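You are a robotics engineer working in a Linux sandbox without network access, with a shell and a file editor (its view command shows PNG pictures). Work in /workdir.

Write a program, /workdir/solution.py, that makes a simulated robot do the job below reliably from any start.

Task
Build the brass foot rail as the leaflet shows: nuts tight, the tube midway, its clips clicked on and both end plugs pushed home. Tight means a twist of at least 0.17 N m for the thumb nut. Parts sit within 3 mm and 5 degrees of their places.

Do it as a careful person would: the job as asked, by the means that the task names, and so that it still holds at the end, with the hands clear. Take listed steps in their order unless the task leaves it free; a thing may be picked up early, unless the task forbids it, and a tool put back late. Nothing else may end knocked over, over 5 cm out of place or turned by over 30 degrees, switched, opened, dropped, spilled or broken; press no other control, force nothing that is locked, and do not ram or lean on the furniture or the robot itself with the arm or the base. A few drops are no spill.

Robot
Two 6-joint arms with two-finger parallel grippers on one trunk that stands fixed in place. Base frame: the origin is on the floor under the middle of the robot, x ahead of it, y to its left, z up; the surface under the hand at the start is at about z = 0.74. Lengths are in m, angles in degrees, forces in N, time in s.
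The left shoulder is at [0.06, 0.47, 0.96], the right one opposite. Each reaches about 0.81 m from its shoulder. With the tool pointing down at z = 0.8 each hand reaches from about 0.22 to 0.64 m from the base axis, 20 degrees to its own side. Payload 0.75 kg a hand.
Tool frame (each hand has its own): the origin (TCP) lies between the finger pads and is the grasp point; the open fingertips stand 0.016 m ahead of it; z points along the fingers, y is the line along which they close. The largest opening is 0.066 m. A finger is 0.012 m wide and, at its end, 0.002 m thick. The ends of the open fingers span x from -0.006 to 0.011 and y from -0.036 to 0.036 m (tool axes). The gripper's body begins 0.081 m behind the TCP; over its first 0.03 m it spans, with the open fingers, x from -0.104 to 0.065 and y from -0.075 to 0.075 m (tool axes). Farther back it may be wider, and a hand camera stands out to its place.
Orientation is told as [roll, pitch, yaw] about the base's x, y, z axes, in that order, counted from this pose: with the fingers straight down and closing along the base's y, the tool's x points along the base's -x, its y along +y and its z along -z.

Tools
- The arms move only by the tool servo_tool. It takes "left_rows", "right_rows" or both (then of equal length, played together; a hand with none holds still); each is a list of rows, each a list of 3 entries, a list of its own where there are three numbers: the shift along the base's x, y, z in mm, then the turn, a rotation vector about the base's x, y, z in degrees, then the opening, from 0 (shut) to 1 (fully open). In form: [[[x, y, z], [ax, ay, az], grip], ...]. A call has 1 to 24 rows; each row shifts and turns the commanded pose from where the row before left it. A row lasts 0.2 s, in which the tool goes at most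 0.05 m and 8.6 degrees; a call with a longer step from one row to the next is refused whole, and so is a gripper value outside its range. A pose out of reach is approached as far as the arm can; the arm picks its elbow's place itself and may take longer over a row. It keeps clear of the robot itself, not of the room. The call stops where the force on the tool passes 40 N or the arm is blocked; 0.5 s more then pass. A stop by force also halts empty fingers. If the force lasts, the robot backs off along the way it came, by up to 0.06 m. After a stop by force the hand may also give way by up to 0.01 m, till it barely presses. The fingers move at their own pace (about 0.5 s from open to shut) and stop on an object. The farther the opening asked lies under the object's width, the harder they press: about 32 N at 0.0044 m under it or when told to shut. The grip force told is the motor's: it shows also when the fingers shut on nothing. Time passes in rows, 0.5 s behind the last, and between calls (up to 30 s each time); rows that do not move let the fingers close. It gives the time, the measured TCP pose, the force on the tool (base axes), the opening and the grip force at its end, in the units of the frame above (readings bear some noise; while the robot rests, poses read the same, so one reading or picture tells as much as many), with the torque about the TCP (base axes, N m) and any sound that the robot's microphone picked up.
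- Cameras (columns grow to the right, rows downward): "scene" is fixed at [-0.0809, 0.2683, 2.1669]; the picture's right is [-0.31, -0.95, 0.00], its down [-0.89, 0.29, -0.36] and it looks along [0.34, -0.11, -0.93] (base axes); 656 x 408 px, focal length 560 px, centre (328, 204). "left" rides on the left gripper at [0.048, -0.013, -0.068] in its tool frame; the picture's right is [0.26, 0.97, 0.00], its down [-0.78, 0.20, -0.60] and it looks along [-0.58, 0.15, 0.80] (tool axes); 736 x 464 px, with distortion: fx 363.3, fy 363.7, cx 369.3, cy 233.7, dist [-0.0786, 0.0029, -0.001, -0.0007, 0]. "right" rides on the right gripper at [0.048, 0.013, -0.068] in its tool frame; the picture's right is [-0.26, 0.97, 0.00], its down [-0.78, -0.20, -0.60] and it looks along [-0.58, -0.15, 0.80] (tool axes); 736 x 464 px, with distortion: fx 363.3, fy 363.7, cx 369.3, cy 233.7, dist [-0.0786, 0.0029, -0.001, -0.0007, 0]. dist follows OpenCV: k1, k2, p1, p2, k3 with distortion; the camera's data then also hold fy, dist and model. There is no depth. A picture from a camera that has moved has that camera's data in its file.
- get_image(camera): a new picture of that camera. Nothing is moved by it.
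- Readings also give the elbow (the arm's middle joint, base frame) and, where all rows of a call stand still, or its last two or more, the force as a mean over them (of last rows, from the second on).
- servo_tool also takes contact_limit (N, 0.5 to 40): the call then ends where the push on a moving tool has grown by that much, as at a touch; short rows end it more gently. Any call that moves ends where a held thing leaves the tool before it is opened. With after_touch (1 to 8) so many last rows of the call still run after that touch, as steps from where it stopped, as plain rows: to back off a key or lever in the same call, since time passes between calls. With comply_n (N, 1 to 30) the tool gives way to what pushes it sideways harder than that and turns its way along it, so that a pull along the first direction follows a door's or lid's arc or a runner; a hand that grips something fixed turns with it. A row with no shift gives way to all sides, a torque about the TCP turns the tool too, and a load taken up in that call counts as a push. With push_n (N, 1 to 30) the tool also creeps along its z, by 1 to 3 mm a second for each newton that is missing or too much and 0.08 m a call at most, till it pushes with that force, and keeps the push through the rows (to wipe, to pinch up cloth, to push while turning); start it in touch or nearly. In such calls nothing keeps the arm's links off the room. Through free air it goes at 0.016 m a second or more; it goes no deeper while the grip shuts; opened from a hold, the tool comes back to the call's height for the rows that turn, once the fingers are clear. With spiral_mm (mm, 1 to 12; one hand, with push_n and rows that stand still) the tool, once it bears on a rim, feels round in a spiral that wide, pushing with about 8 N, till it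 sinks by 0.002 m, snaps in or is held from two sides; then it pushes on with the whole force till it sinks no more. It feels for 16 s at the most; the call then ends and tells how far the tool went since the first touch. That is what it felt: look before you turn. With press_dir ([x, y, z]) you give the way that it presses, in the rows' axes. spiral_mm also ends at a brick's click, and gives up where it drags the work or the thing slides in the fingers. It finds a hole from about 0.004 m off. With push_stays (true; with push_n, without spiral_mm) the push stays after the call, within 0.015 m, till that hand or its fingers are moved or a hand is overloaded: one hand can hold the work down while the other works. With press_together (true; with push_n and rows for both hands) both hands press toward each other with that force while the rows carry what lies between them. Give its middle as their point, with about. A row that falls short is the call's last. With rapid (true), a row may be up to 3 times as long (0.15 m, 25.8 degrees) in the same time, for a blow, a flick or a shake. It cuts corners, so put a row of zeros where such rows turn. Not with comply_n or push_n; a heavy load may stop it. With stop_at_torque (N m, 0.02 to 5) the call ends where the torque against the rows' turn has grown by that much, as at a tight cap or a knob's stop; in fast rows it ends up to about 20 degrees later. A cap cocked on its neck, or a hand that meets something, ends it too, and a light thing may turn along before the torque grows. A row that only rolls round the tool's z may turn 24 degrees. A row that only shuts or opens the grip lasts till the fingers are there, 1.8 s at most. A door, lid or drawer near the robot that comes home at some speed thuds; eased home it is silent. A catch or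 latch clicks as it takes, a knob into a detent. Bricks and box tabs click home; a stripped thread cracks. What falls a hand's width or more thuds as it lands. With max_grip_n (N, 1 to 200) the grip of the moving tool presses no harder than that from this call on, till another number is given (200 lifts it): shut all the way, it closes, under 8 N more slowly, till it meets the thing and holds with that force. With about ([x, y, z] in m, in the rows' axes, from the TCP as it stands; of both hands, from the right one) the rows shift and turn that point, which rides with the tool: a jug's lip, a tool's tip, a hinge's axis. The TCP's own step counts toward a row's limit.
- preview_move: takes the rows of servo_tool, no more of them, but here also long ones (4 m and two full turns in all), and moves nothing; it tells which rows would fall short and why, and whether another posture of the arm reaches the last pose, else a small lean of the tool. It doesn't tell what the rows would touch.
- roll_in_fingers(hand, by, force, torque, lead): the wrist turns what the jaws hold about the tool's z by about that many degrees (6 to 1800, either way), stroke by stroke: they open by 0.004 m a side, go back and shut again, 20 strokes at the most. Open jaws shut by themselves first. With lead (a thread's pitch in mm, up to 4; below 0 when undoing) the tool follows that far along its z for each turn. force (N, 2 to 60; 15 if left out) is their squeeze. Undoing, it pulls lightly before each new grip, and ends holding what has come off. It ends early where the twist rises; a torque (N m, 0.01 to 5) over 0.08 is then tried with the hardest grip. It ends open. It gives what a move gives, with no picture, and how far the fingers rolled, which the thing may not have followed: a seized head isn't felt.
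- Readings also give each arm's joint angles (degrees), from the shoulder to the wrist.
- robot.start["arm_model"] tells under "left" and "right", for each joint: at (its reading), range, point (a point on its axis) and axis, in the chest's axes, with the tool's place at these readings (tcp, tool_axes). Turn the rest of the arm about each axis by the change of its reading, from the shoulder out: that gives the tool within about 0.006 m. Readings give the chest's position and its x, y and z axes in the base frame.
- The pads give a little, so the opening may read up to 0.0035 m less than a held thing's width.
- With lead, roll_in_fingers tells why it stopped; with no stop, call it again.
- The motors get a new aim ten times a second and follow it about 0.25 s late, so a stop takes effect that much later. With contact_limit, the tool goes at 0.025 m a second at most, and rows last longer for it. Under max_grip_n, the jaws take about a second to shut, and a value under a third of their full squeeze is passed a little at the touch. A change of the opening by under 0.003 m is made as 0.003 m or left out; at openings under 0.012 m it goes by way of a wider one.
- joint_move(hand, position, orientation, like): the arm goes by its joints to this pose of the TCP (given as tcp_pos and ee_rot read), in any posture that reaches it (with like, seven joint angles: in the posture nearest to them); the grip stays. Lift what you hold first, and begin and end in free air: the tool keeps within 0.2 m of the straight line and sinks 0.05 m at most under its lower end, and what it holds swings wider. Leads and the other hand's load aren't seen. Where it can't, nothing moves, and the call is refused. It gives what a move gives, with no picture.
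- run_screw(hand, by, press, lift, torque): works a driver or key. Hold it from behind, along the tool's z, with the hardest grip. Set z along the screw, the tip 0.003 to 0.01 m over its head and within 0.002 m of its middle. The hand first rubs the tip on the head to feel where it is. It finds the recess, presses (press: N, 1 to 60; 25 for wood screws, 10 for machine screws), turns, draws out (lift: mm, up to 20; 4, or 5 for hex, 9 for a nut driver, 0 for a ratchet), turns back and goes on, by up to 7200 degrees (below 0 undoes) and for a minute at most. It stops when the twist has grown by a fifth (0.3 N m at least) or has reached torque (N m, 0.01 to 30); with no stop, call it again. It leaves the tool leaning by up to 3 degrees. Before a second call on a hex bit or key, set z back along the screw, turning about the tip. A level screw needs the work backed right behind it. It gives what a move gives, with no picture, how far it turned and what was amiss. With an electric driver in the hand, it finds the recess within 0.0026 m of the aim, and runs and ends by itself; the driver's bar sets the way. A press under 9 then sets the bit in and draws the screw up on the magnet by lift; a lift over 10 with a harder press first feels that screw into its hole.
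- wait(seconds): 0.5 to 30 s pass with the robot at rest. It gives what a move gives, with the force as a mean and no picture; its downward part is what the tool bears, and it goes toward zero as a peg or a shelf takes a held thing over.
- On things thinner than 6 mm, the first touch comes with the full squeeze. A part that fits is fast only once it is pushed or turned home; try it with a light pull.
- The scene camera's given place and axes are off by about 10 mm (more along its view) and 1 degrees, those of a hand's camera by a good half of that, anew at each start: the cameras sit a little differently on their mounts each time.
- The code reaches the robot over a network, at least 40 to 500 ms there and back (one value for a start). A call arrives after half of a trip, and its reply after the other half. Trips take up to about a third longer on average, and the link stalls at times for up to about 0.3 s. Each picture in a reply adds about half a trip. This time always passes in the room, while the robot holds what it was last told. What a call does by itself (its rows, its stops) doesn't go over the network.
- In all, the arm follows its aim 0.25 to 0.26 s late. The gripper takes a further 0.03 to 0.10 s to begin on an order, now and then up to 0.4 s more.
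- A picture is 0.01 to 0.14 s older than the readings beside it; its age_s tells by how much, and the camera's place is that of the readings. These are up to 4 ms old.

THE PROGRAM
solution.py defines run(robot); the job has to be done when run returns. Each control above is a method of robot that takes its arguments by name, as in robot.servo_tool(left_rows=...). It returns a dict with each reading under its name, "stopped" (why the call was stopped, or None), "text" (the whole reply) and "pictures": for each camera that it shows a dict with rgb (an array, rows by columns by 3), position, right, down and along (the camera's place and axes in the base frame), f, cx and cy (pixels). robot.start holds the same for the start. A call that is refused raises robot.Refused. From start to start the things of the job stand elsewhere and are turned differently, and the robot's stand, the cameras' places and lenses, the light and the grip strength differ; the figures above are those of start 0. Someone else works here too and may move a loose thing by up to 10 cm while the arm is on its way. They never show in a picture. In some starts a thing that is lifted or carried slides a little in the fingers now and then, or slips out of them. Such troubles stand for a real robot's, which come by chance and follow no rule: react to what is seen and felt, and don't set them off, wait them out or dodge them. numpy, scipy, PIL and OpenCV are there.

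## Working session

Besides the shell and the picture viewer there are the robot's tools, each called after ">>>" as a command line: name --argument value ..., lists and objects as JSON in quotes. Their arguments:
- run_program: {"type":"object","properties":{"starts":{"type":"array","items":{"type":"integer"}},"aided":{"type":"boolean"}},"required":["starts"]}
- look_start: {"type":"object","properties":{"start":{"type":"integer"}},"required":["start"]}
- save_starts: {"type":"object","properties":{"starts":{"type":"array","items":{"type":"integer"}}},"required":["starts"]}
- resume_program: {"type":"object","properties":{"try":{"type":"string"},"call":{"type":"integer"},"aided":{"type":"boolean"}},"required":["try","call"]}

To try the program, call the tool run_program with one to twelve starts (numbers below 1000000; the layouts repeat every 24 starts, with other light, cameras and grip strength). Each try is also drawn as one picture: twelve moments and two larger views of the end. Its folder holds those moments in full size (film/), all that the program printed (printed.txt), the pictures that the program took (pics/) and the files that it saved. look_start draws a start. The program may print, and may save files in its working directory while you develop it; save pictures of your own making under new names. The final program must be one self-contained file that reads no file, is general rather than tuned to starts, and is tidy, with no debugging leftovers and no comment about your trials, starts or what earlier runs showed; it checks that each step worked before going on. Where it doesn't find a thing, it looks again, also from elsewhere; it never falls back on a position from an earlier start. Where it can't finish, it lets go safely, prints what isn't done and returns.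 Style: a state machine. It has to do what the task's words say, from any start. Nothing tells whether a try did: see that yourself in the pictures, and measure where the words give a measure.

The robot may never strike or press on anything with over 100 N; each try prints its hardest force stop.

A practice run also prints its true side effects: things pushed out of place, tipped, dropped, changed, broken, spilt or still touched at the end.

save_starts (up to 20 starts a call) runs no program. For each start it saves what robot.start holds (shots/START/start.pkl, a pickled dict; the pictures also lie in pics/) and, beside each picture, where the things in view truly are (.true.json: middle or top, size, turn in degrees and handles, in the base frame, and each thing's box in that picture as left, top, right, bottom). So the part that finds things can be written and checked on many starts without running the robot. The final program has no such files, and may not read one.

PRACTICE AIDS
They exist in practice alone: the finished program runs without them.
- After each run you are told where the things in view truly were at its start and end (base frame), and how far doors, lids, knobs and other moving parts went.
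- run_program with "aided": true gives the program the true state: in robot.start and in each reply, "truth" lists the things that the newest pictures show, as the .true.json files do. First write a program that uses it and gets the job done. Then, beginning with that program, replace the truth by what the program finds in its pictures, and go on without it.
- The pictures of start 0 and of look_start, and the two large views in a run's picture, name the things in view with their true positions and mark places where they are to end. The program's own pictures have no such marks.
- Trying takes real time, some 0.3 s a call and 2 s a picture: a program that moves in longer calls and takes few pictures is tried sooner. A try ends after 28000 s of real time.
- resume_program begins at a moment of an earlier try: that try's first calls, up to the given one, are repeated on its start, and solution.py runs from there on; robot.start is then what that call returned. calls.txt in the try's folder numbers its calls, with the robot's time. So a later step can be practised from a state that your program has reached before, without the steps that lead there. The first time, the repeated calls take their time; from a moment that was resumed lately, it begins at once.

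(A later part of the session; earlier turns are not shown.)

View /workdir/v/a.png

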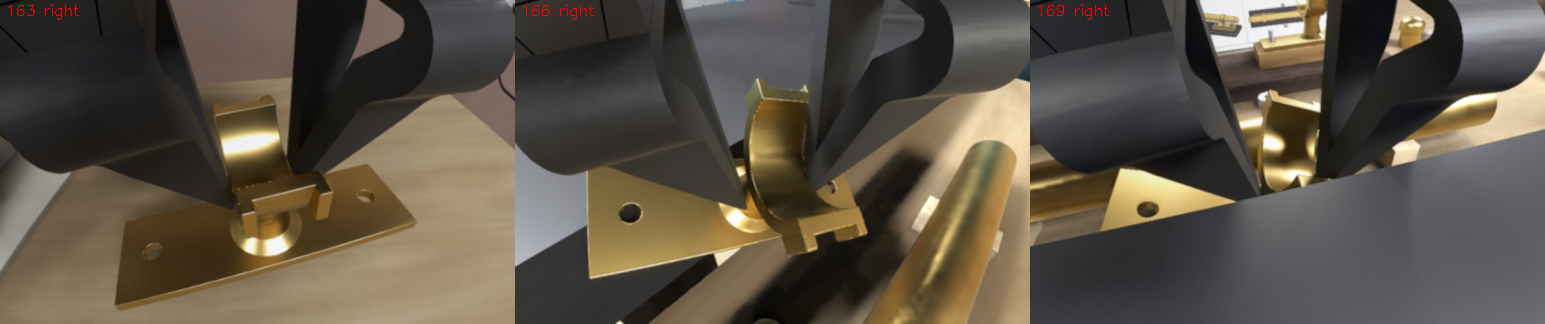

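```bash
cd /workdir; grep -n '^    stroke\|STOP\|height\|^fasten' runs/029_start2/log.txt | sed 's/^[0-9]*: *//; s/  */ /g' | cut -c1-175 | awk 'NR<=32 && NR%1==0 || (NR>=58 && NR<=66)'; grep '^[a-z_]*:\|^stroke\|== fetch' runs/029_start2/log.txt | tail -12
```

```text
height 6.1 turns 0.0 firm 0 limit 0.2 [([0.51, -0.115, 0.798], 28.0, 0, [0.792, 0.804])]
stroke 126 of 126 from [ 0.25 -0.63 0.87 -0.01 -0.07 0.05] w 0.0204 lag [-0.24 0.18 0.6 ] M [ 0.19 -0.05 0.12] end [-0.49 -0.49 -0.13]
stroke 126 of 126 from [-0.11 0.55 -0.44 0.02 -0.12 0.07] w 0.0202 lag [-0.14 -0.14 0.2 ] M [0.18 0. 0.09] end [-0.31 -0.26 -0.78]
stroke 126 of 126 from [-0.05 -0.57 -0.32 0.1 -0.06 -0.13] w 0.0207 lag [-0.49 -0.16 0.72] M [ 0.28 -0.06 0.08] end [-1.01 -0.26 -1.03]
stroke 126 of 126 from [-0.19 -0.85 -0.36 -0.13 0.14 -0.27] w 0.0202 lag [-0.16 0.1 0.55] M [ 0.17 -0.11 0.16] end [-0.9 -0.27 -0.93]
stroke 125 of 126 from [-0.17 -1.06 -0.13 -0.08 0.06 -0.29] w 0.0207 lag [-0.39 0.36 0.77] M [ 0.23 -0.08 0.1 ] end [-1.48 -0.35 -0.76]
stroke 126 of 126 from [-0.35 -0.96 -0.09 0.05 0.02 -0.12] w 0.0199 lag [-0.24 0.77 0.17] M [0.3 0.02 0.09] end [-0.93 -0.42 -0.72]
stroke 126 of 126 from [-1.06 -0.34 -0.06 0.02 -0.12 0.06] w 0.0207 lag [ 0.08 0.66 -0.02] M [0.23 0.05 0.07] end [-0.24 -0.34 -0.85]
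stroke 126 of 126 from [-0.77 -1.05 0.41 -0.06 0.19 -0.17] w 0.0202 lag [-0.28 0.11 0.66] M [ 0.26 -0.03 0.11] end [-0.48 -0.37 0.06]
height 3.4 turns 2.8 firm 0 limit 0.2 [([0.51, -0.115, 0.795], 108.0, 0, [0.789, 0.801])]
stroke 127 of 126 from [ 6.14 -1.72 11.4 0.45 -0.97 -0.13] w 0.0 lag [0.67 0.63 0.37] M [ 0.15 -0.02 0.13] end [14.49 -9.23 6.88]
fasten: the fingers missed the nut
height 3.9 turns 0.0 firm 0 limit 0.2 [([0.51, -0.115, 0.795], 174.0, 0, [0.789, 0.801])]
stroke 126 of 126 from [-1. 0.31 -0.42 -0.15 0.3 0.12] w 0.0207 lag [-0.4 0.22 0.79] M [ 0.17 -0.05 0.13] end [ 0.54 -0.43 -0.43]
stroke 126 of 126 from [-0.07 0.35 0.1 -0.02 0.12 -0.1 ] w 0.0202 lag [-0.06 -0.01 0.3 ] M [0.29 0.05 0.11] end [-0.3 -0.41 -0.3 ]
stroke 126 of 126 from [ 0.04 0.86 0.15 0.05 -0.2 0.24] w 0.0207 lag [-0.13 0.28 0.38] M [0.17 0.08 0.09] end [ 0.34 -0.4 -0.23]
stroke 126 of 126 from [-0.15 0.46 0.55 0.03 0.04 -0.12] w 0.0202 lag [-0.07 -0.09 0.34] M [0.24 0.09 0.1 ] end [-0. -0.42 -0.07]
stroke 126 of 126 from [-0.36 0.77 0.48 0. -0.11 0.06] w 0.0207 lag [ 0.01 -0.33 0.13] M [ 0.27 -0.02 0.07] end [ 0.48 -0.43 -0.39]
stroke 126 of 126 from [-0.7 0.77 0.44 -0.07 0.19 0.23] w 0.0202 lag [-0.4 -0.26 0.71] M [ 0.15 -0.07 0.16] end [ 0.45 -0.4 0.24]
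stroke 126 of 126 from [ 0.05 0.77 -0.07 0.03 -0.32 0.01] w 0.0207 lag [-0.19 0.1 0.39] M [0.19 0.03 0.07] end [ 0.05 -0.38 -0.35]
stroke 126 of 126 from [-0.01 0.56 0.98 0.16 -0.34 -0.22] w 0.0202 lag [-0.18 0.29 0.35] M [0.13 0.09 0.1 ] end [-0.22 -0.27 0.5 ]
height 1.1 turns 2.8 firm 0 limit 0.2 [([0.51, -0.115, 0.793], -108.0, 0, [0.787, 0.799])]
STOP stopped in row 1 (right hand): the force on the tool passed its limit at 40 N (the readings are from after the stop); the commanded pose is now the measured one
stroke 1 of 126 from [ 2.92 -0.67 9.18 0.5 -0.69 -0.12] w 0.0 lag [ 0.12 -0.09 0.12] M [ 0.11 -0.05 0.02] end [ 0.25 -3.3 11.51]
fasten: the fingers missed the nut
height 1.1 turns 0.0 firm 0 limit 0.2 [([0.51, -0.115, 0.793], -98.0, 0, [0.787, 0.799])]
stroke 126 of 126 from [ 0.68 0.18 -0.05 0.03 0.04 0.14] w 0.0202 lag [-0.14 -0.41 0.31] M [0.28 0.04 0.08] end [-0.62 -0.61 -0.72]
stroke 125 of 126 from [-0.73 0.87 -0.85 0.08 -0.03 -0.27] w 0.0207 lag [-0. -0.21 0.59] M [ 0.15 -0.02 0.27] end [ 0.52 -0.42 -1.19]
STOP stopped in row 4 (right hand): the torque grew by the amount asked; the commanded pose is now the measured one
stroke 11 of 126 from [-0.47 0.17 -0.49 -0.15 0.18 -0.4 ] w 0.0202 lag [0.04 0. 0.11] M [-0.07 -0.09 -0.2 ] end [-0.87 0.64 -0.11]
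height 0.3 turns 0.73 firm 1 limit 0.2 [([0.51, -0.115, 0.792], 8.0, 0, [0.786, 0.798])]
STOP stopped in row 5 (right hand): the torque grew by the amount asked; the commanded pose is now the measured one
stroke 91 of 90 from [-0.39 1.35 -0.21 0.21 -0.04 0.23] w 0.0202 lag [-0.23 0.05 -0.07] M [-0.05 -0.29 0.16] end [ 0.55 0.46 -0.56]
stroke 90 of 90 from [ 0.09 -0.37 -0.85 -0.15 -0.04 -0.18] w 0.0207 lag [-0.4 0.17 0.25] M [-0.05 -0.19 0.14] end [ 0.29 -1.3 -1.13]
height 0.7 turns 5.03 firm 0 limit 0.2 [([0.51, -0.015, 0.793], 126.0, 0, [0.787, 0.799])]
stroke 91 of 90 from [ 0.13 0.11 -0.66 0.02 0.13 0.01] w 0.0207 lag [-0.03 0.67 -0.3 ] M [ 0. -0.24 0.14] end [ 0.22 -0.76 -0.63]
stroke 91 of 90 from [-0.55 0.25 -1.64 0.04 0.08 0.12] w 0.0202 lag [-0.23 0.24 -0.29] M [-0.03 -0.3 0.1 ] end [ 0.33 0.07 -1.8 ]
stroke 91 of 90 from [ 0.12 -0.11 -0.4 0.03 -0.22 0.03] w 0.0207 lag [-0.38 -0.46 0.14] M [ 0.07 -0.02 0.13] end [ 0.56 -0.59 -0.77]
STOP stopped in row 8 (left hand): the torque grew by the amount asked; the commanded pose is now the measured one
stroke 90 of 90 from [-0.52 0.27 -0.31 0.03 -0.02 0.03] w 0.0207 lag [-0.15 0.83 -0.15] M [ 0.13 -0.06 0.1 ] end [ 0.59 -0.55 -0.53]
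height -0.2 turns 6.04 firm 1 limit 0.2 [([0.51, -0.015, 0.792], 132.0, 0, [0.786, 0.798])]
stroke left -30 93 183 2.5
== fetch nut6 call 542 clock 933 cpu 77 n 152
stroke left 6 87 252 1.0
fasten: the nut does not come tight
stroke left 6 87 252 1.0
fasten: the fingers missed the nut
stroke left 6 87 252 1.0
fasten: the fingers missed the nut
stroke left 6 87 252 1.0
fasten: the fingers missed the nut
stroke left 6 87 252 1.0
fasten: the nut does not come tight
```

```bash
cd /workdir && grep '^[a-z_]*:\|^stroke\|== fetch\|^leg\|^clearing\|height' runs/029_start10/log.txt | cut -c1-130 | head -70
```

```text
clearing Leg plug [ 0.69 -0.2   0.74] right 4.0
clear: the plug is not where it was
clearing Leg plug [ 0.69 -0.1   0.74] right 5.6
== fetch block0 call 43 clock 69 cpu 19 n 152
leg block [0.41 0.36 0.74] left 0 50 5.6 [0.35 0.15 0.74]
== fetch block0 call 58 clock 99 cpu 24 n 158
leg block [0.35 0.15 0.74] right -33 50 3.3 None
== fetch block1 call 84 clock 138 cpu 26 n 158
leg block [0.51 0.31 0.74] left 40 50 6.4 None
== fetch bracket2 call 118 clock 182 cpu 29 n 158
leg bracket [ 0.65 -0.36  0.74] right -24 24 0.7 None
== fetch bracket3 call 148 clock 222 cpu 31 n 158
leg bracket [ 0.4  -0.36  0.74] right 0 24 4.0 [ 0.35 -0.06  0.74]
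== fetch bracket3 call 165 clock 247 cpu 33 n 158
leg bracket [ 0.35 -0.06  0.74] left -33 24 1.4 None
== fetch nut4 call 191 clock 284 cpu 36 n 158
leg nut [ 0.51 -0.08  0.74] right -12 22 0.2 None
stroke right -18 354 447 2.0
  height 6.3 turns 0.0 firm 0 limit 0.2 [([0.61, -0.215, 0.798], -23.0, 0, [0.792, 0.804])]
  height 4.1 turns 2.58 firm 0 limit 0.2 [([0.61, -0.215, 0.795], 121.0, 0, [0.789, 0.801])]
  height 1.7 turns 5.17 firm 0 limit 0.2 [([0.61, -0.215, 0.793], -72.0, 0, [0.787, 0.799])]
  height 0.7 turns 6.36 firm 1 limit 0.2 [([0.61, -0.215, 0.792], -101.0, 0, [0.786, 0.798])]
  height 0.8 turns 6.42 firm 2 limit 0.2 [([0.61, -0.215, 0.792], -101.0, 0, [0.786, 0.798])]
  height 0.9 turns 6.48 firm 3 limit 0.2 [([0.61, -0.215, 0.792], -101.0, 0, [0.786, 0.798])]
== fetch nut5 call 312 clock 503 cpu 43 n 158
leg nut [ 0.5  -0.2   0.74] right 33 22 1.8 None
stroke right 42 267 294 7.6
  height 8.2 turns 0.0 firm 0 limit 0.2 [([0.61, -0.115, 0.798], 91.0, 0, [0.792, 0.804])]
  height 6.4 turns 2.54 firm 0 limit 0.2 [([0.61, -0.115, 0.796], -40.0, 0, [0.79, 0.802])]
  height 4.3 turns 5.07 firm 0 limit 0.2 [([0.61, -0.115, 0.793], -171.0, 0, [0.787, 0.799])]
  height 2.8 turns 6.65 firm 1 limit 0.2 [([0.61, -0.115, 0.792], 70.0, 0, [0.786, 0.798])]
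  height 2.9 turns 8.89 firm 1 limit 0.25 [([0.61, -0.115, 0.792], 66.0, 0, [0.786, 0.798])]
  height 2.7 turns 11.4 firm 0 limit 0.3 [([0.61, -0.115, 0.792], 63.0, 0, [0.786, 0.798])]
  height 2.7 turns 13.93 firm 0 limit 0.3 [([0.61, -0.115, 0.792], 61.0, 0, [0.786, 0.798])]
fasten: the nut does not come tight
stroke right 42 267 294 7.6
  height 2.8 turns 0.0 firm 0 limit 0.2 [([0.61, -0.115, 0.792], 58.0, 0, [0.786, 0.798])]
  height 2.5 turns 0.07 firm 1 limit 0.2 [([0.61, -0.115, 0.792], 58.0, 0, [0.786, 0.798])]
  height 2.7 turns 0.14 firm 1 limit 0.25 [([0.61, -0.115, 0.792], 58.0, 0, [0.786, 0.798])]
  height 2.9 turns 1.39 firm 1 limit 0.3 [([0.61, -0.115, 0.792], 56.0, 0, [0.786, 0.798])]
  height 2.6 turns 2.05 firm 1 limit 0.35 [([0.61, -0.115, 0.792], 53.0, 0, [0.786, 0.798])]
  height 2.6 turns 2.56 firm 1 limit 0.39999999999999997 [([0.61, -0.115, 0.792], 53.0, 0, [0.786, 0.798])]
  height 2.4 turns 5.11 firm 0 limit 0.44999999999999996 [([0.61, -0.115, 0.792], 51.0, 0, [0.786, 0.798])]
  height 2.1 turns 7.66 firm 0 limit 0.44999999999999996 [([0.61, -0.115, 0.792], 49.0, 0, [0.786, 0.798])]
  height 2.2 turns 10.2 firm 0 limit 0.44999999999999996 [([0.61, -0.115, 0.792], 49.0, 0, [0.786, 0.798])]
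  height 2.1 turns 12.71 firm 0 limit 0.44999999999999996 [([0.61, -0.115, 0.792], 48.0, 0, [0.786, 0.798])]
fasten: the nut does not come tight
stroke right 42 267 294 7.6
  height 1.8 turns 0.0 firm 0 limit 0.2 [([0.61, -0.115, 0.792], 49.0, 0, [0.786, 0.798])]
  height 1.8 turns 0.07 firm 1 limit 0.2 [([0.61, -0.115, 0.792], 49.0, 0, [0.786, 0.798])]
  height 1.8 turns 2.63 firm 0 limit 0.25 [([0.61, -0.115, 0.792], 48.0, 0, [0.786, 0.798])]
  height 1.7 turns 4.68 firm 1 limit 0.25 [([0.61, -0.115, 0.792], 48.0, 0, [0.786, 0.798])]
  height 1.7 turns 7.18 firm 0 limit 0.3 [([0.61, -0.115, 0.792], 48.0, 0, [0.786, 0.798])]
  height 1.9 turns 9.69 firm 0 limit 0.3 [([0.61, -0.115, 0.792], 48.0, 0, [0.786, 0.798])]
  height 1.6 turns 12.26 firm 0 limit 0.3 [([0.61, -0.115, 0.792], 47.0, 0, [0.786, 0.798])]
fasten: the nut does not come tight
stroke right 42 267 294 7.5
  height 1.7 turns 0.0 firm 0 limit 0.2 [([0.61, -0.115, 0.792], 47.0, 0, [0.786, 0.798])]
  height 1.4 turns 0.01 firm 1 limit 0.2 [([0.61, -0.115, 0.792], 47.0, 0, [0.786, 0.798])]
  height 1.7 turns 0.1 firm 1 limit 0.2 [([0.61, -0.115, 0.792], 47.0, 0, [0.786, 0.798])]
  height 1.6 turns 2.66 firm 0 limit 0.25 [([0.61, -0.115, 0.792], 48.0, 0, [0.786, 0.798])]
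  height 1.7 turns 2.74 firm 1 limit 0.25 [([0.61, -0.115, 0.792], 47.0, 0, [0.786, 0.798])]
  height 1.7 turns 5.31 firm 0 limit 0.3 [([0.61, -0.115, 0.792], 48.0, 0, [0.786, 0.798])]
  height 2.0 turns 7.87 firm 0 limit 0.3 [([0.61, -0.115, 0.792], 47.0, 0, [0.786, 0.798])]
  height 1.8 turns 10.42 firm 0 limit 0.3 [([0.61, -0.115, 0.792], 47.0, 0, [0.786, 0.798])]
  height 2.0 turns 12.97 firm 0 limit 0.3 [([0.61, -0.115, 0.792], 48.0, 0, [0.786, 0.798])]
fasten: the nut does not come tight
stroke right 42 267 294 7.5
  height 1.7 turns 0.0 firm 0 limit 0.2 [([0.61, -0.115, 0.792], 48.0, 0, [0.786, 0.798])]
  height 1.6 turns 0.14 firm 1 limit 0.2 [([0.61, -0.115, 0.792], 48.0, 0, [0.786, 0.798])]
```

```bash
cd /workdir && wc -l src/*.py dev/*.py
```

```text
    78 src/00_head.py
   121 src/10_shapes.py
    72 src/12_kit.py
   113 src/20_picture.py
   236 src/30_model.py
   118 src/35_find.py
    52 src/40_kin.py
   136 src/45_arm.py
    75 src/47_room.py
   235 src/50_rig.py
   145 src/52_survey.py
   285 src/55_plan.py
   187 src/60_carry.py
    99 src/70_nuts.py
   197 src/80_tube.py
   144 src/90_job.py
    30 dev/aided.py
    25 dev/base0.py
    76 dev/base1.py
    10 dev/build.py
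    12 dev/col.py
     2 dev/e0.py
    24 dev/e1.py
    21 dev/e10.py
    27 dev/e11.py
    29 dev/e12.py
    50 dev/e13.py
    53 dev/e14.py
    23 dev/e15.py
    32 dev/e2.py
    18 dev/e3.py
    20 dev/e4.py
    17 dev/e5.py
    51 dev/e6.py
    25 dev/e7.py
    52 dev/e8.py
    47 dev/e9.py
    48 dev/e_cal.py
    26 dev/e_step.py
    16 dev/fake.py
    13 dev/lay.py
    50 dev/lib.py
    12 dev/mont.py
   104 dev/old_60_carry.py
    69 dev/old_aided.py
     9 dev/pic.py
    15 dev/pics.py
    31 dev/rec.py
    42 dev/replay.py
    38 dev/shapefit.py
    62 dev/sim.py
     4 dev/st.py
    15 dev/t1.py
    15 dev/t10.py
    21 dev/t11.py
    16 dev/t12.py
    12 dev/t13.py
    11 dev/t14.py
    13 dev/t15.py
    40 dev/t16.py
    42 dev/t17.py
    12 dev/t18.py
    19 dev/t19.py
    24 dev/t2.py
    18 dev/t20.py
    34 dev/t21.py
    25 dev/t22.py
     6 dev/t23.py
     7 dev/t24.py
     7 dev/t25.py
     7 dev/t26.py
    22 dev/t27.py
    34 dev/t28.py
     8 dev/t29.py
    14 dev/t3.py
    20 dev/t30.py
    17 dev/t31.py
     7 dev/t32.py
    14 dev/t33.py
    17 dev/t34.py
    13 dev/t35.py
    23 dev/t4.py
    20 dev/t5.py
    33 dev/t6.py
    29 dev/t6b.py
    43 dev/t7.py
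    57 dev/t8.py
     8 dev/t9.py
     6 dev/truths.py
  4205 total
```

```bash
cd /workdir && cat src/00_head.py src/10_shapes.py src/12_kit.py src/20_picture.py
```

```text
"""Builds the brass foot rail: blocks, brackets, nuts, tube, clips, plugs.

All lengths are in metres and all angles in radians unless a name says otherwise.
Poses are 4 x 4 matrices. Every part's frame has its origin in the middle of its
underside as it first stands on the table.
"""
import itertools

import cv2
import numpy as np
from scipy.spatial.transform import Rotation

MM = 1e-3
DEG = np.pi / 180
TABLE_Z = 0.74
HANDS = ("left", "right")
EX, EY, EZ = np.eye(3)
TOOL_DOWN = np.diag([-1.0, 1.0, -1.0])


# ---------------------------------------------------------------- poses

def norm(v):
    return float(np.linalg.norm(v))


def unit(v):
    return v / np.maximum(np.linalg.norm(v, axis=-1, keepdims=True), 1e-12)


def turn(vector):
    return cv2.Rodrigues(np.asarray(vector, float))[0]


def turn_of(R):
    return Rotation.from_matrix(R).as_rotvec()


def pose(p=(0, 0, 0), R=None):
    T = np.eye(4)
    T[:3, 3] = p
    if R is not None:
        T[:3, :3] = R
    return T


def flat_pose(x, y, z, yaw):
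    return pose((x, y, z), turn(EZ * yaw))


def inv(T):
    return pose(-T[:3, :3].T @ T[:3, 3], T[:3, :3].T)


def carry(T, points):
    return np.asarray(points, float) @ T[:3, :3].T + T[:3, 3]


def shifted(T, shift):
    return pose(T[:3, 3] + shift, T[:3, :3])


def gap(A, B):
    """The shift and the turn, in the outer frame, that take pose A to pose B."""
    return np.r_[B[:3, 3] - A[:3, 3], turn_of(B[:3, :3] @ A[:3, :3].T)]


def moved(T, step):
    return pose(T[:3, 3] + step[:3], turn(step[3:]) @ T[:3, :3])


def yaw_of(T):
    return float(np.arctan2(T[1, 0], T[0, 0]))


def angle_between(a, b):
    return float(np.arccos(np.clip(unit(a) @ unit(b), -1, 1)))


# ---------------------------------------------------------------- shapes

TABLE, WALNUT, OAK, BRASS, STEEL, BLACK, PAPER, NOT_BLACK, ANY = range(9)


def loft(sections, caps=True):
    """The outward faces of a solid swept through equally long closed outlines."""
    s = np.asarray(sections, float)
    n = s.shape[1]
    faces = [np.array([a[j], a[(j + 1) % n], b[(j + 1) % n], b[j]])
             for a, b in zip(s, s[1:]) for j in range(n)]
    if caps:
        faces += [s[0][::-1], s[-1]]
    volume = sum(np.linalg.det(f[[0, i, i + 1]]) for f in faces for i in range(1, len(f) - 1))
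    return faces if volume > 0 else [f[::-1] for f in faces]


def box(x, y, z):
    return loft([[(x[0], y[0], level), (x[1], y[0], level), (x[1], y[1], level), (x[0], y[1], level)] for level in z])


def lathe(profile, at=(0, 0, 0), axis="z", span=(0, 360), sides=32):
    """A closed (radius, height) profile swept round an axis."""
    r, h = np.asarray(profile, float).T
    order = [0, 1, 2] if axis == "z" else [2, 0, 1]
    sections = [np.c_[r * np.cos(a), r * np.sin(a), h][:, order] + at
                for a in np.linspace(span[0] * DEG, span[1] * DEG, sides + 1)]
    return loft(sections, caps=span[1] - span[0] < 360)


def ring(inner, outer, low, high, **where):
    return lathe([(inner, low), (outer, low), (outer, high), (inner, high)], **where)


def hole(radius, x, z):
    return ring(0, radius, z - 0.02, z + 0.02, at=(x, 0, 0), sides=20), ANY


def thin_out(points, cell):
    return points[np.unique(points // cell, axis=0, return_index=True)[1]]


def solid_round(corners):
    """Middle and half size of the box round some corners, and its axis if a cylinder holds them too."""
    middle, half = (corners.max(0) + corners.min(0)) / 2, np.ptp(corners, axis=0) / 2
    for axis in (2, 0):
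        if np.hypot(*np.delete(corners - middle, axis, 1).T).max() < 1.02 * np.delete(half, axis).min():
            return middle, half, axis
    return middle, half, None


class Shape:
    """A mesh, given in millimetres, with sample points along all its edges."""

    def __init__(self, pieces, step=1.01, exact_above=-np.inf):
        triangles, stuff, samples = [], [], []
        for faces, material in pieces:
            edges = {}
            for face in faces:
                area = np.cross(face, np.roll(face, -1, 0)).sum(0)
                if norm(area) < 1e-6:
                    continue
                for i in range(1, len(face) - 1):
                    if norm(np.cross(face[i] - face[0], face[i + 1] - face[0])) > 1e-6:
                        triangles.append(face[[0, i, i + 1]])
                        stuff.append(material)
                for a, b in zip(face, np.roll(face, -1, 0)):
                    key = tuple(sorted([tuple(a.round(4)), tuple(b.round(4))]))
                    edges.setdefault(key, []).append(unit(area))
            for (a, b), normals in edges.items():
                a, b = np.array(a), np.array(b)
                if len(normals) != 2 or norm(b - a) < 0.3 or normals[0] @ normals[1] > 0.9999:
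                    continue
                count = max(1, round(norm(b - a) / step))
                samples += [np.r_[(a + (b - a) * (i + 0.5) / count) * MM, unit(b - a),
                                  normals[0], normals[1], material] for i in range(count)]
        self.triangles = np.array(triangles) * MM
        self.stuff, self.material = np.array(stuff), pieces[0][1]
        samples = np.array(samples)
        self.points, self.tangents, self.side_a, self.side_b = np.split(samples[:, :12], 4, 1)
        self.point_stuff = samples[:, 12].astype(int)
        self.sharp = (self.side_a * self.side_b).sum(1) < 0.75
        self.exact = self.points[:, 2] > exact_above * MM
        self.corners = np.unique(self.triangles.reshape(-1, 3).round(6), axis=0)
        self.low, self.high = self.corners.min(0), self.corners.max(0)
        self.middle = (self.low + self.high) / 2
        self.radius = norm(self.high - self.low) / 2
        self.solids = [solid_round(np.vstack(faces) * MM) for faces, material in pieces if material != ANY]
        self.hull = thin_out(np.r_[self.corners, self.points], 5 * MM)

    def distance(self, points):
        """How far points in the shape's frame are from the boxes and cylinders round its pieces."""
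        least = np.full(len(points), np.inf)
        for middle, half, axis in self.solids:
            out = np.abs(points - middle) - half
            if axis is not None:
                across = [i for i in range(3) if i != axis]
                out = np.c_[out[:, axis], np.hypot(*(points - middle)[:, across].T) - half[across[0]]]
            least = np.minimum(least, np.sqrt((np.maximum(out, 0) ** 2).sum(1)) + np.minimum(out.max(1), 0))
        return least

    def cast(self, origin, rays):
        """Distance to the first face along each unit ray, and that face's material."""
        depth, stuff = np.full(len(rays), np.inf), np.full(len(rays), ANY)
        to_middle = self.middle - origin
        near = np.flatnonzero(to_middle @ to_middle - (rays @ to_middle) ** 2 < self.radius ** 2)
        a, b, c = np.moveaxis(self.triangles - origin, 1, 0)
        normal = np.cross(b - a, c - a)
        front = np.flatnonzero((normal * a).sum(1) < 0)
        if len(near) and len(front):
            a, b, c, normal = a[front], b[front], c[front], normal[front]
            d = rays[near]
            i, j = np.nonzero((d @ np.cross(a, b).T <= 0) & (d @ np.cross(b, c).T <= 0)
                              & (d @ np.cross(c, a).T <= 0))
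            t = (normal[j] * a[j]).sum(1) / (normal[j] * d[i]).sum(1)
            order = np.argsort(-t)
            depth[near[i[order]]] = t[order]
            stuff[near[i[order]]] = self.stuff[front[j[order]]]
        return depth, stuff


BOTH = (-1, 1)


def board_shape():
    stud = [(0, 19.9), (2.85, 19.9), (2.85, 58.4), (2.15, 59.7), (0, 59.7)]
    return Shape([(box((-229.8, 229.8), (-54.8, 54.8), (0, 19.9)), WALNUT)]
                 + [(lathe(stud, at=(x, 0, 0), sides=16), STEEL) for x in (-185, -85, 85, 185)]
                 + [(box((-12, 12), (s * 54.8, s * 77), (0, 1.5)), STEEL) for s in BOTH], step=1.51)


def block_shape():
    return Shape([(box((-70, 70), (-24.9, 24.9), (0, 18.1)), OAK)] + [hole(3.7, s * 50, 18.1) for s in BOTH])


def bracket_shape():
    post = [(0, 4.7), (16, 4.7), (10.6, 8.5), (10.6, 29.6), (0, 29.6)]
    return Shape([(box((-64, 64), (-19.9, 19.9), (0, 4.7)), BRASS), (lathe(post, sides=24), BRASS),
                  (ring(19.4, 24.4, -11.8, 11.8, at=(0, 0, 52), axis="x", span=(180, 360), sides=16), BRASS)]
                 + [(box((s * 8.2, s * 11.8), (t * 23.4, t * 27.7), (41.5, 51.9)), BRASS) for s in BOTH for t in BOTH]
                 + [hole(3.6, s * 50, 4.7) for s in BOTH])


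def nut_shape():
    return Shape([(ring(0, 10.8, 0, 12, sides=24), STEEL), hole(3.2, 0, 12)])


def tube_shape():
    return Shape([(ring(16.5, 19, -220, 220, at=(0, 0, 19), axis="x", sides=48), BRASS)], step=3.01)


def clip_shape():
    return Shape([(ring(19.7, 24.6, -11.8, 11.8, at=(0, 0, 9.7), axis="x", span=(0, 180), sides=16), BRASS)]
                 + [(box((-7.3, 7.3), (s * 23.4, s * 28), (0, 17.4)), BRASS) for s in BOTH])


def plug_shape():
    dome = [(19 * np.cos(a), 35.2 + 9.8 * np.sin(a)) for a in np.linspace(0, np.pi / 2, 7)]
    return Shape([(lathe([(0, 0), (14.15, 0), (15.6, 3), (15.6, 26.7), (19, 26.7)] + dome), BRASS)])


def finger_shape(side):
    cuts = [(15.2, -1.05, 8.95, 8.95, 1.16, -0.27, -0.27), (-18.8, -12.4, 15.4, 16, 15.7, 2.7, 3.4),
            (-45, -25, 30, 30, 22, 4, 4), (-62, -25, 32, 32, 24, 4, 4)]
    sections = [[(back, side * pad_back, z), (pad_front, side * pad, z), (front, side * outer, z), (back, side * outer, z)]
                for z, back, pad_front, front, outer, pad_back, pad in cuts]
    return Shape([(loft(sections), BLACK)], exact_above=-17)


def leaflet_shape():
    """The leaning leaflet; the hands also keep out of the room behind it, where its prop stands."""
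    shape = Shape([(loft([[(x, 96, 0), (x, -37, 265), (x, -38, 265), (x, 95, 0)] for x in (-210, 210)]), PAPER)], step=5.01)
    shape.solids = [(np.array([0, -z / 4, z + 5]) * MM, np.array([210, 96 - z / 4, 5]) * MM, None) for z in range(0, 265, 10)]
    shape.low[1] = -0.096
    return shape


def tube_rests_shape():
    return Shape([(box((s * 125, s * 155), (-32, 32), (0, 22)), OAK) for s in BOTH], step=5.01)


SHAPES = {"board": board_shape(), "block": block_shape(), "bracket": bracket_shape(), "nut": nut_shape(),
          "tube": tube_shape(), "clip": clip_shape(), "plug": plug_shape(), "leaflet": leaflet_shape(),
          "tube rests": tube_rests_shape(), "finger+": finger_shape(1), "finger-": finger_shape(-1)}
KIT = {"block": 2, "bracket": 2, "nut": 4, "tube": 1, "clip": 2, "plug": 2}
ROUND = ("nut", "plug")
WEIGHT = {"block": 0.9, "bracket": 2.8, "nut": 0.3, "tube": 3.6, "clip": 0.7, "plug": 2.4}

# Heights over the table, and places along the board and the tube.
BOARD_TOP, BLOCK_Z, BRACKET_Z, PLATE_Z, THREAD_Z, STUD_TOP, AXIS_Z = np.array([20, 22.3, 40.7, 45.4, 52, 60, 92.6]) * MM
PAIR_X, STUD_X = 0.135, (-0.185, -0.085, 0.085, 0.185)
TUBE_HALF, TUBE_RADIUS, SPIGOT, PLUG_HEIGHT, CLIP_AXIS, CLIP_TOP = np.array([220, 19, 26.7, 45, 9.7, 34.3]) * MM

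# ---------------------------------------------------------------- pictures

def step_up(x, low, high):
    return np.clip((x - low) / (high - low), 0, 1)


class Picture:
    """One camera picture, its lens and, per pixel, how well each material fits."""

    def __init__(self, data, camera):
        self.camera = camera
        self.rgb = data["rgb"].astype(np.float32)
        self.height, self.width = self.rgb.shape[:2]
        self.focal = np.array([data["f"], data.get("fy", data["f"])], float)
        self.centre = np.array([data["cx"], data["cy"]], float) - 0.5
        self.dist = np.asarray(data.get("dist", np.zeros(5)), float)
        self.material, self.edges = None, {}

    def project(self, points):
        """Pixels of points in the camera's frame; far outside for points out of view."""
        z = np.maximum(points[:, 2], 1e-4)
        x, y = points[:, 0] / z, points[:, 1] / z
        k1, k2, p1, p2, k3 = self.dist
        r2 = np.minimum(x * x + y * y, 2.5)
        gain = 1 + r2 * (k1 + r2 * (k2 + r2 * k3))
        return np.c_[x * gain + 2 * p1 * x * y + p2 * (r2 + 2 * x * x),
                     y * gain + 2 * p2 * x * y + p1 * (r2 + 2 * y * y)] * self.focal + self.centre

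    def rays(self, pixels):
        flat = (np.asarray(pixels, float).reshape(-1, 1, 2) - self.centre) / self.focal
        flat = cv2.undistortPoints(flat, np.eye(3), self.dist)[:, 0]
        return unit(np.c_[flat, np.ones(len(flat))])

    def grid(self, cell):
        columns, rows = (np.arange(size // cell) * cell + (cell - 1) / 2 for size in (self.width, self.height))
        return np.stack(np.meshgrid(columns, rows), -1).reshape(-1, 2)

    def inside(self, pixels, margin=0):
        return ((pixels >= margin) & (pixels <= np.array([self.width, self.height]) - 1 - margin)).all(-1)

    def sort_colours(self, on_table):
        """Tells the materials by their hue against that of the table, seen at these pixels."""
        smooth = cv2.GaussianBlur(self.rgb, (0, 0), 0.9)
        level = np.log(smooth + 6)
        light, red, yellow = level.mean(2), level[..., 0] - level[..., 1], level[..., 1] - level[..., 2]
        u, v = on_table.astype(int).T
        seen = np.c_[light[v, u], red[v, u], yellow[v, u]]
        wood = (seen[:, 0] > 4.0) & (seen[:, 2] > 0.09) & (seen[:, 2] < 0.45)
        usual = np.array([4.7, 0.15, 0.24])
        if wood.sum() > 20:
            usual = np.median(seen[wood], 0)
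            usual = np.median(seen[wood & (np.abs(seen[:, 2] - usual[2]) <= 0.07)].tolist() + [usual], 0)
        light, red, yellow = light - usual[0], red - usual[1], yellow - usual[2]
        glare = step_up(smooth[..., 0], 225, 245) * step_up(-red, 0.0, 0.05)
        shadow = step_up(-light, 0.7, 1.2)
        table = np.maximum(step_up(-np.hypot(red, yellow), -0.13, -0.07), 0.7 * shadow)
        walnut = np.maximum(step_up(-yellow, 0.06, 0.13) * step_up(-light, -0.1, 0.2) * step_up(red, -0.1, -0.04),
                            0.7 * shadow)
        oak = step_up(yellow + red, 0.08, 0.16) * step_up(-yellow, -0.5, -0.35) * step_up(red, 0.0, 0.05) * (1 - 0.7 * shadow)
        brass = np.maximum(step_up(yellow, 0.07, 0.16) * (1 - 0.3 * shadow), glare)
        steel = step_up(-red, 0.03, 0.07) * step_up(-yellow, 0.09, 0.16) * step_up(light, -1.1, -0.7)
        black = step_up(-light, 0.2, 0.6) * step_up(-yellow, 0.03, 0.12)
        paper = step_up(light, 0.08, 0.22) * step_up(-yellow, 0.08, 0.15)
        self.material = np.stack([(255 * m).astype(np.uint8)
                                  for m in (table, walnut, oak, brass, steel, black, paper, 1 - black, np.ones_like(light))])

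    def share(self, layer, pixels, maps=None):
        """How well each pixel fits the material given for it, or its value in a layer of other maps."""
        u = np.clip(pixels[..., 0] + 0.5, 0, self.width - 1).astype(int)
        v = np.clip(pixels[..., 1] + 0.5, 0, self.height - 1).astype(int)
        return (self.material if maps is None else maps)[layer, v, u] * np.float32(1 / 255)

    def edge_maps(self, pace):
        """For eight directions across an edge, how clear an edge lies within half a pace of each pixel."""
        size = 2 * int(pace / 2) + 1
        if not self.edges:
            smooth = cv2.GaussianBlur(self.rgb, (0, 0), 0.8)
            slopes = [cv2.Sobel(smooth, -1, *axis, scale=0.25) for axis in ((1, 0), (0, 1))]
            mix = np.float32([[1 / 3, 1, 0.58], [1 / 3, -1, 0.58], [1 / 3, 0, -1.15]])
            u, v = (slope @ mix for slope in slopes)
            uu, uv, vv = ((a * b) @ np.ones(3, np.float32) for a, b in ((u, u), (u, v), (v, v)))
            strength = np.sqrt(np.hypot(uu - vv, 2 * uv))
            clear = np.tanh(np.maximum(strength - 2.5, 0) / (6 + 0.08 * (smooth @ mix[:, 0])))
            clear *= step_up(strength / (cv2.dilate(strength, np.ones((5, 5), np.uint8)) + 1e-3), 0.4, 0.8)
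            direction = np.arctan2(2 * uv, uu - vv)
            self.edges[1] = np.array([(255 * clear * step_up(np.cos(direction - np.float32(k * np.pi / 4)), 0.3, 0.85)).astype(np.uint8)
                                      for k in range(8)])
        if size not in self.edges:
            self.edges[size] = np.array([cv2.dilate(m, np.ones((size, size), np.uint8)) for m in self.edges[1]])
        return self.edges[size]

    def edges_across(self, outline, reach):
        """The best few colour edges along each outline normal: offsets and their merits."""
        offsets = np.arange(-reach - 1.5, reach + 1.6, 0.5)
        normal = outline.normal[:, None]
        line = outline.pixels[:, None] + offsets[None, :, None] * normal
        along = normal[..., ::-1] * [1, -1]
        colour = sum(cv2.remap(self.rgb, (line + k * along).astype(np.float32), None, cv2.INTER_LINEAR,
                               borderMode=cv2.BORDER_REPLICATE) for k in (-1.5, -0.5, 0.5, 1.5)) / 4
        change = colour[:, 4:] - colour[:, :-4]
        grey = change.mean(2)
        strength = np.sqrt(grey ** 2 + 2 * ((change - grey[..., None]) ** 2).sum(2))
        before, middle, after = strength[:, :-2], strength[:, 1:-1], strength[:, 2:]
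        line, level = line[:, 3:-3], colour[:, 3:-3].mean(2)
        merit = np.tanh(np.maximum(middle - 2.5, 0) / (6 + 0.08 * level))
        merit *= (middle >= before) & (middle > after) & self.inside(line, 2)
        merit *= 0.25 + 0.75 * self.share(outline.inner[:, None], line - 2.2 * normal)
        merit *= 0.25 + 0.75 * self.share(outline.outer[:, None], line + 2.2 * normal)
        exact = offsets[3:-3] + 0.25 * (after - before) / np.maximum(2 * middle - before - after, 1e-6)
        best = np.argsort(-merit, 1)[:, :6]
        return np.take_along_axis(exact, best, 1), np.take_along_axis(merit, best, 1)
```

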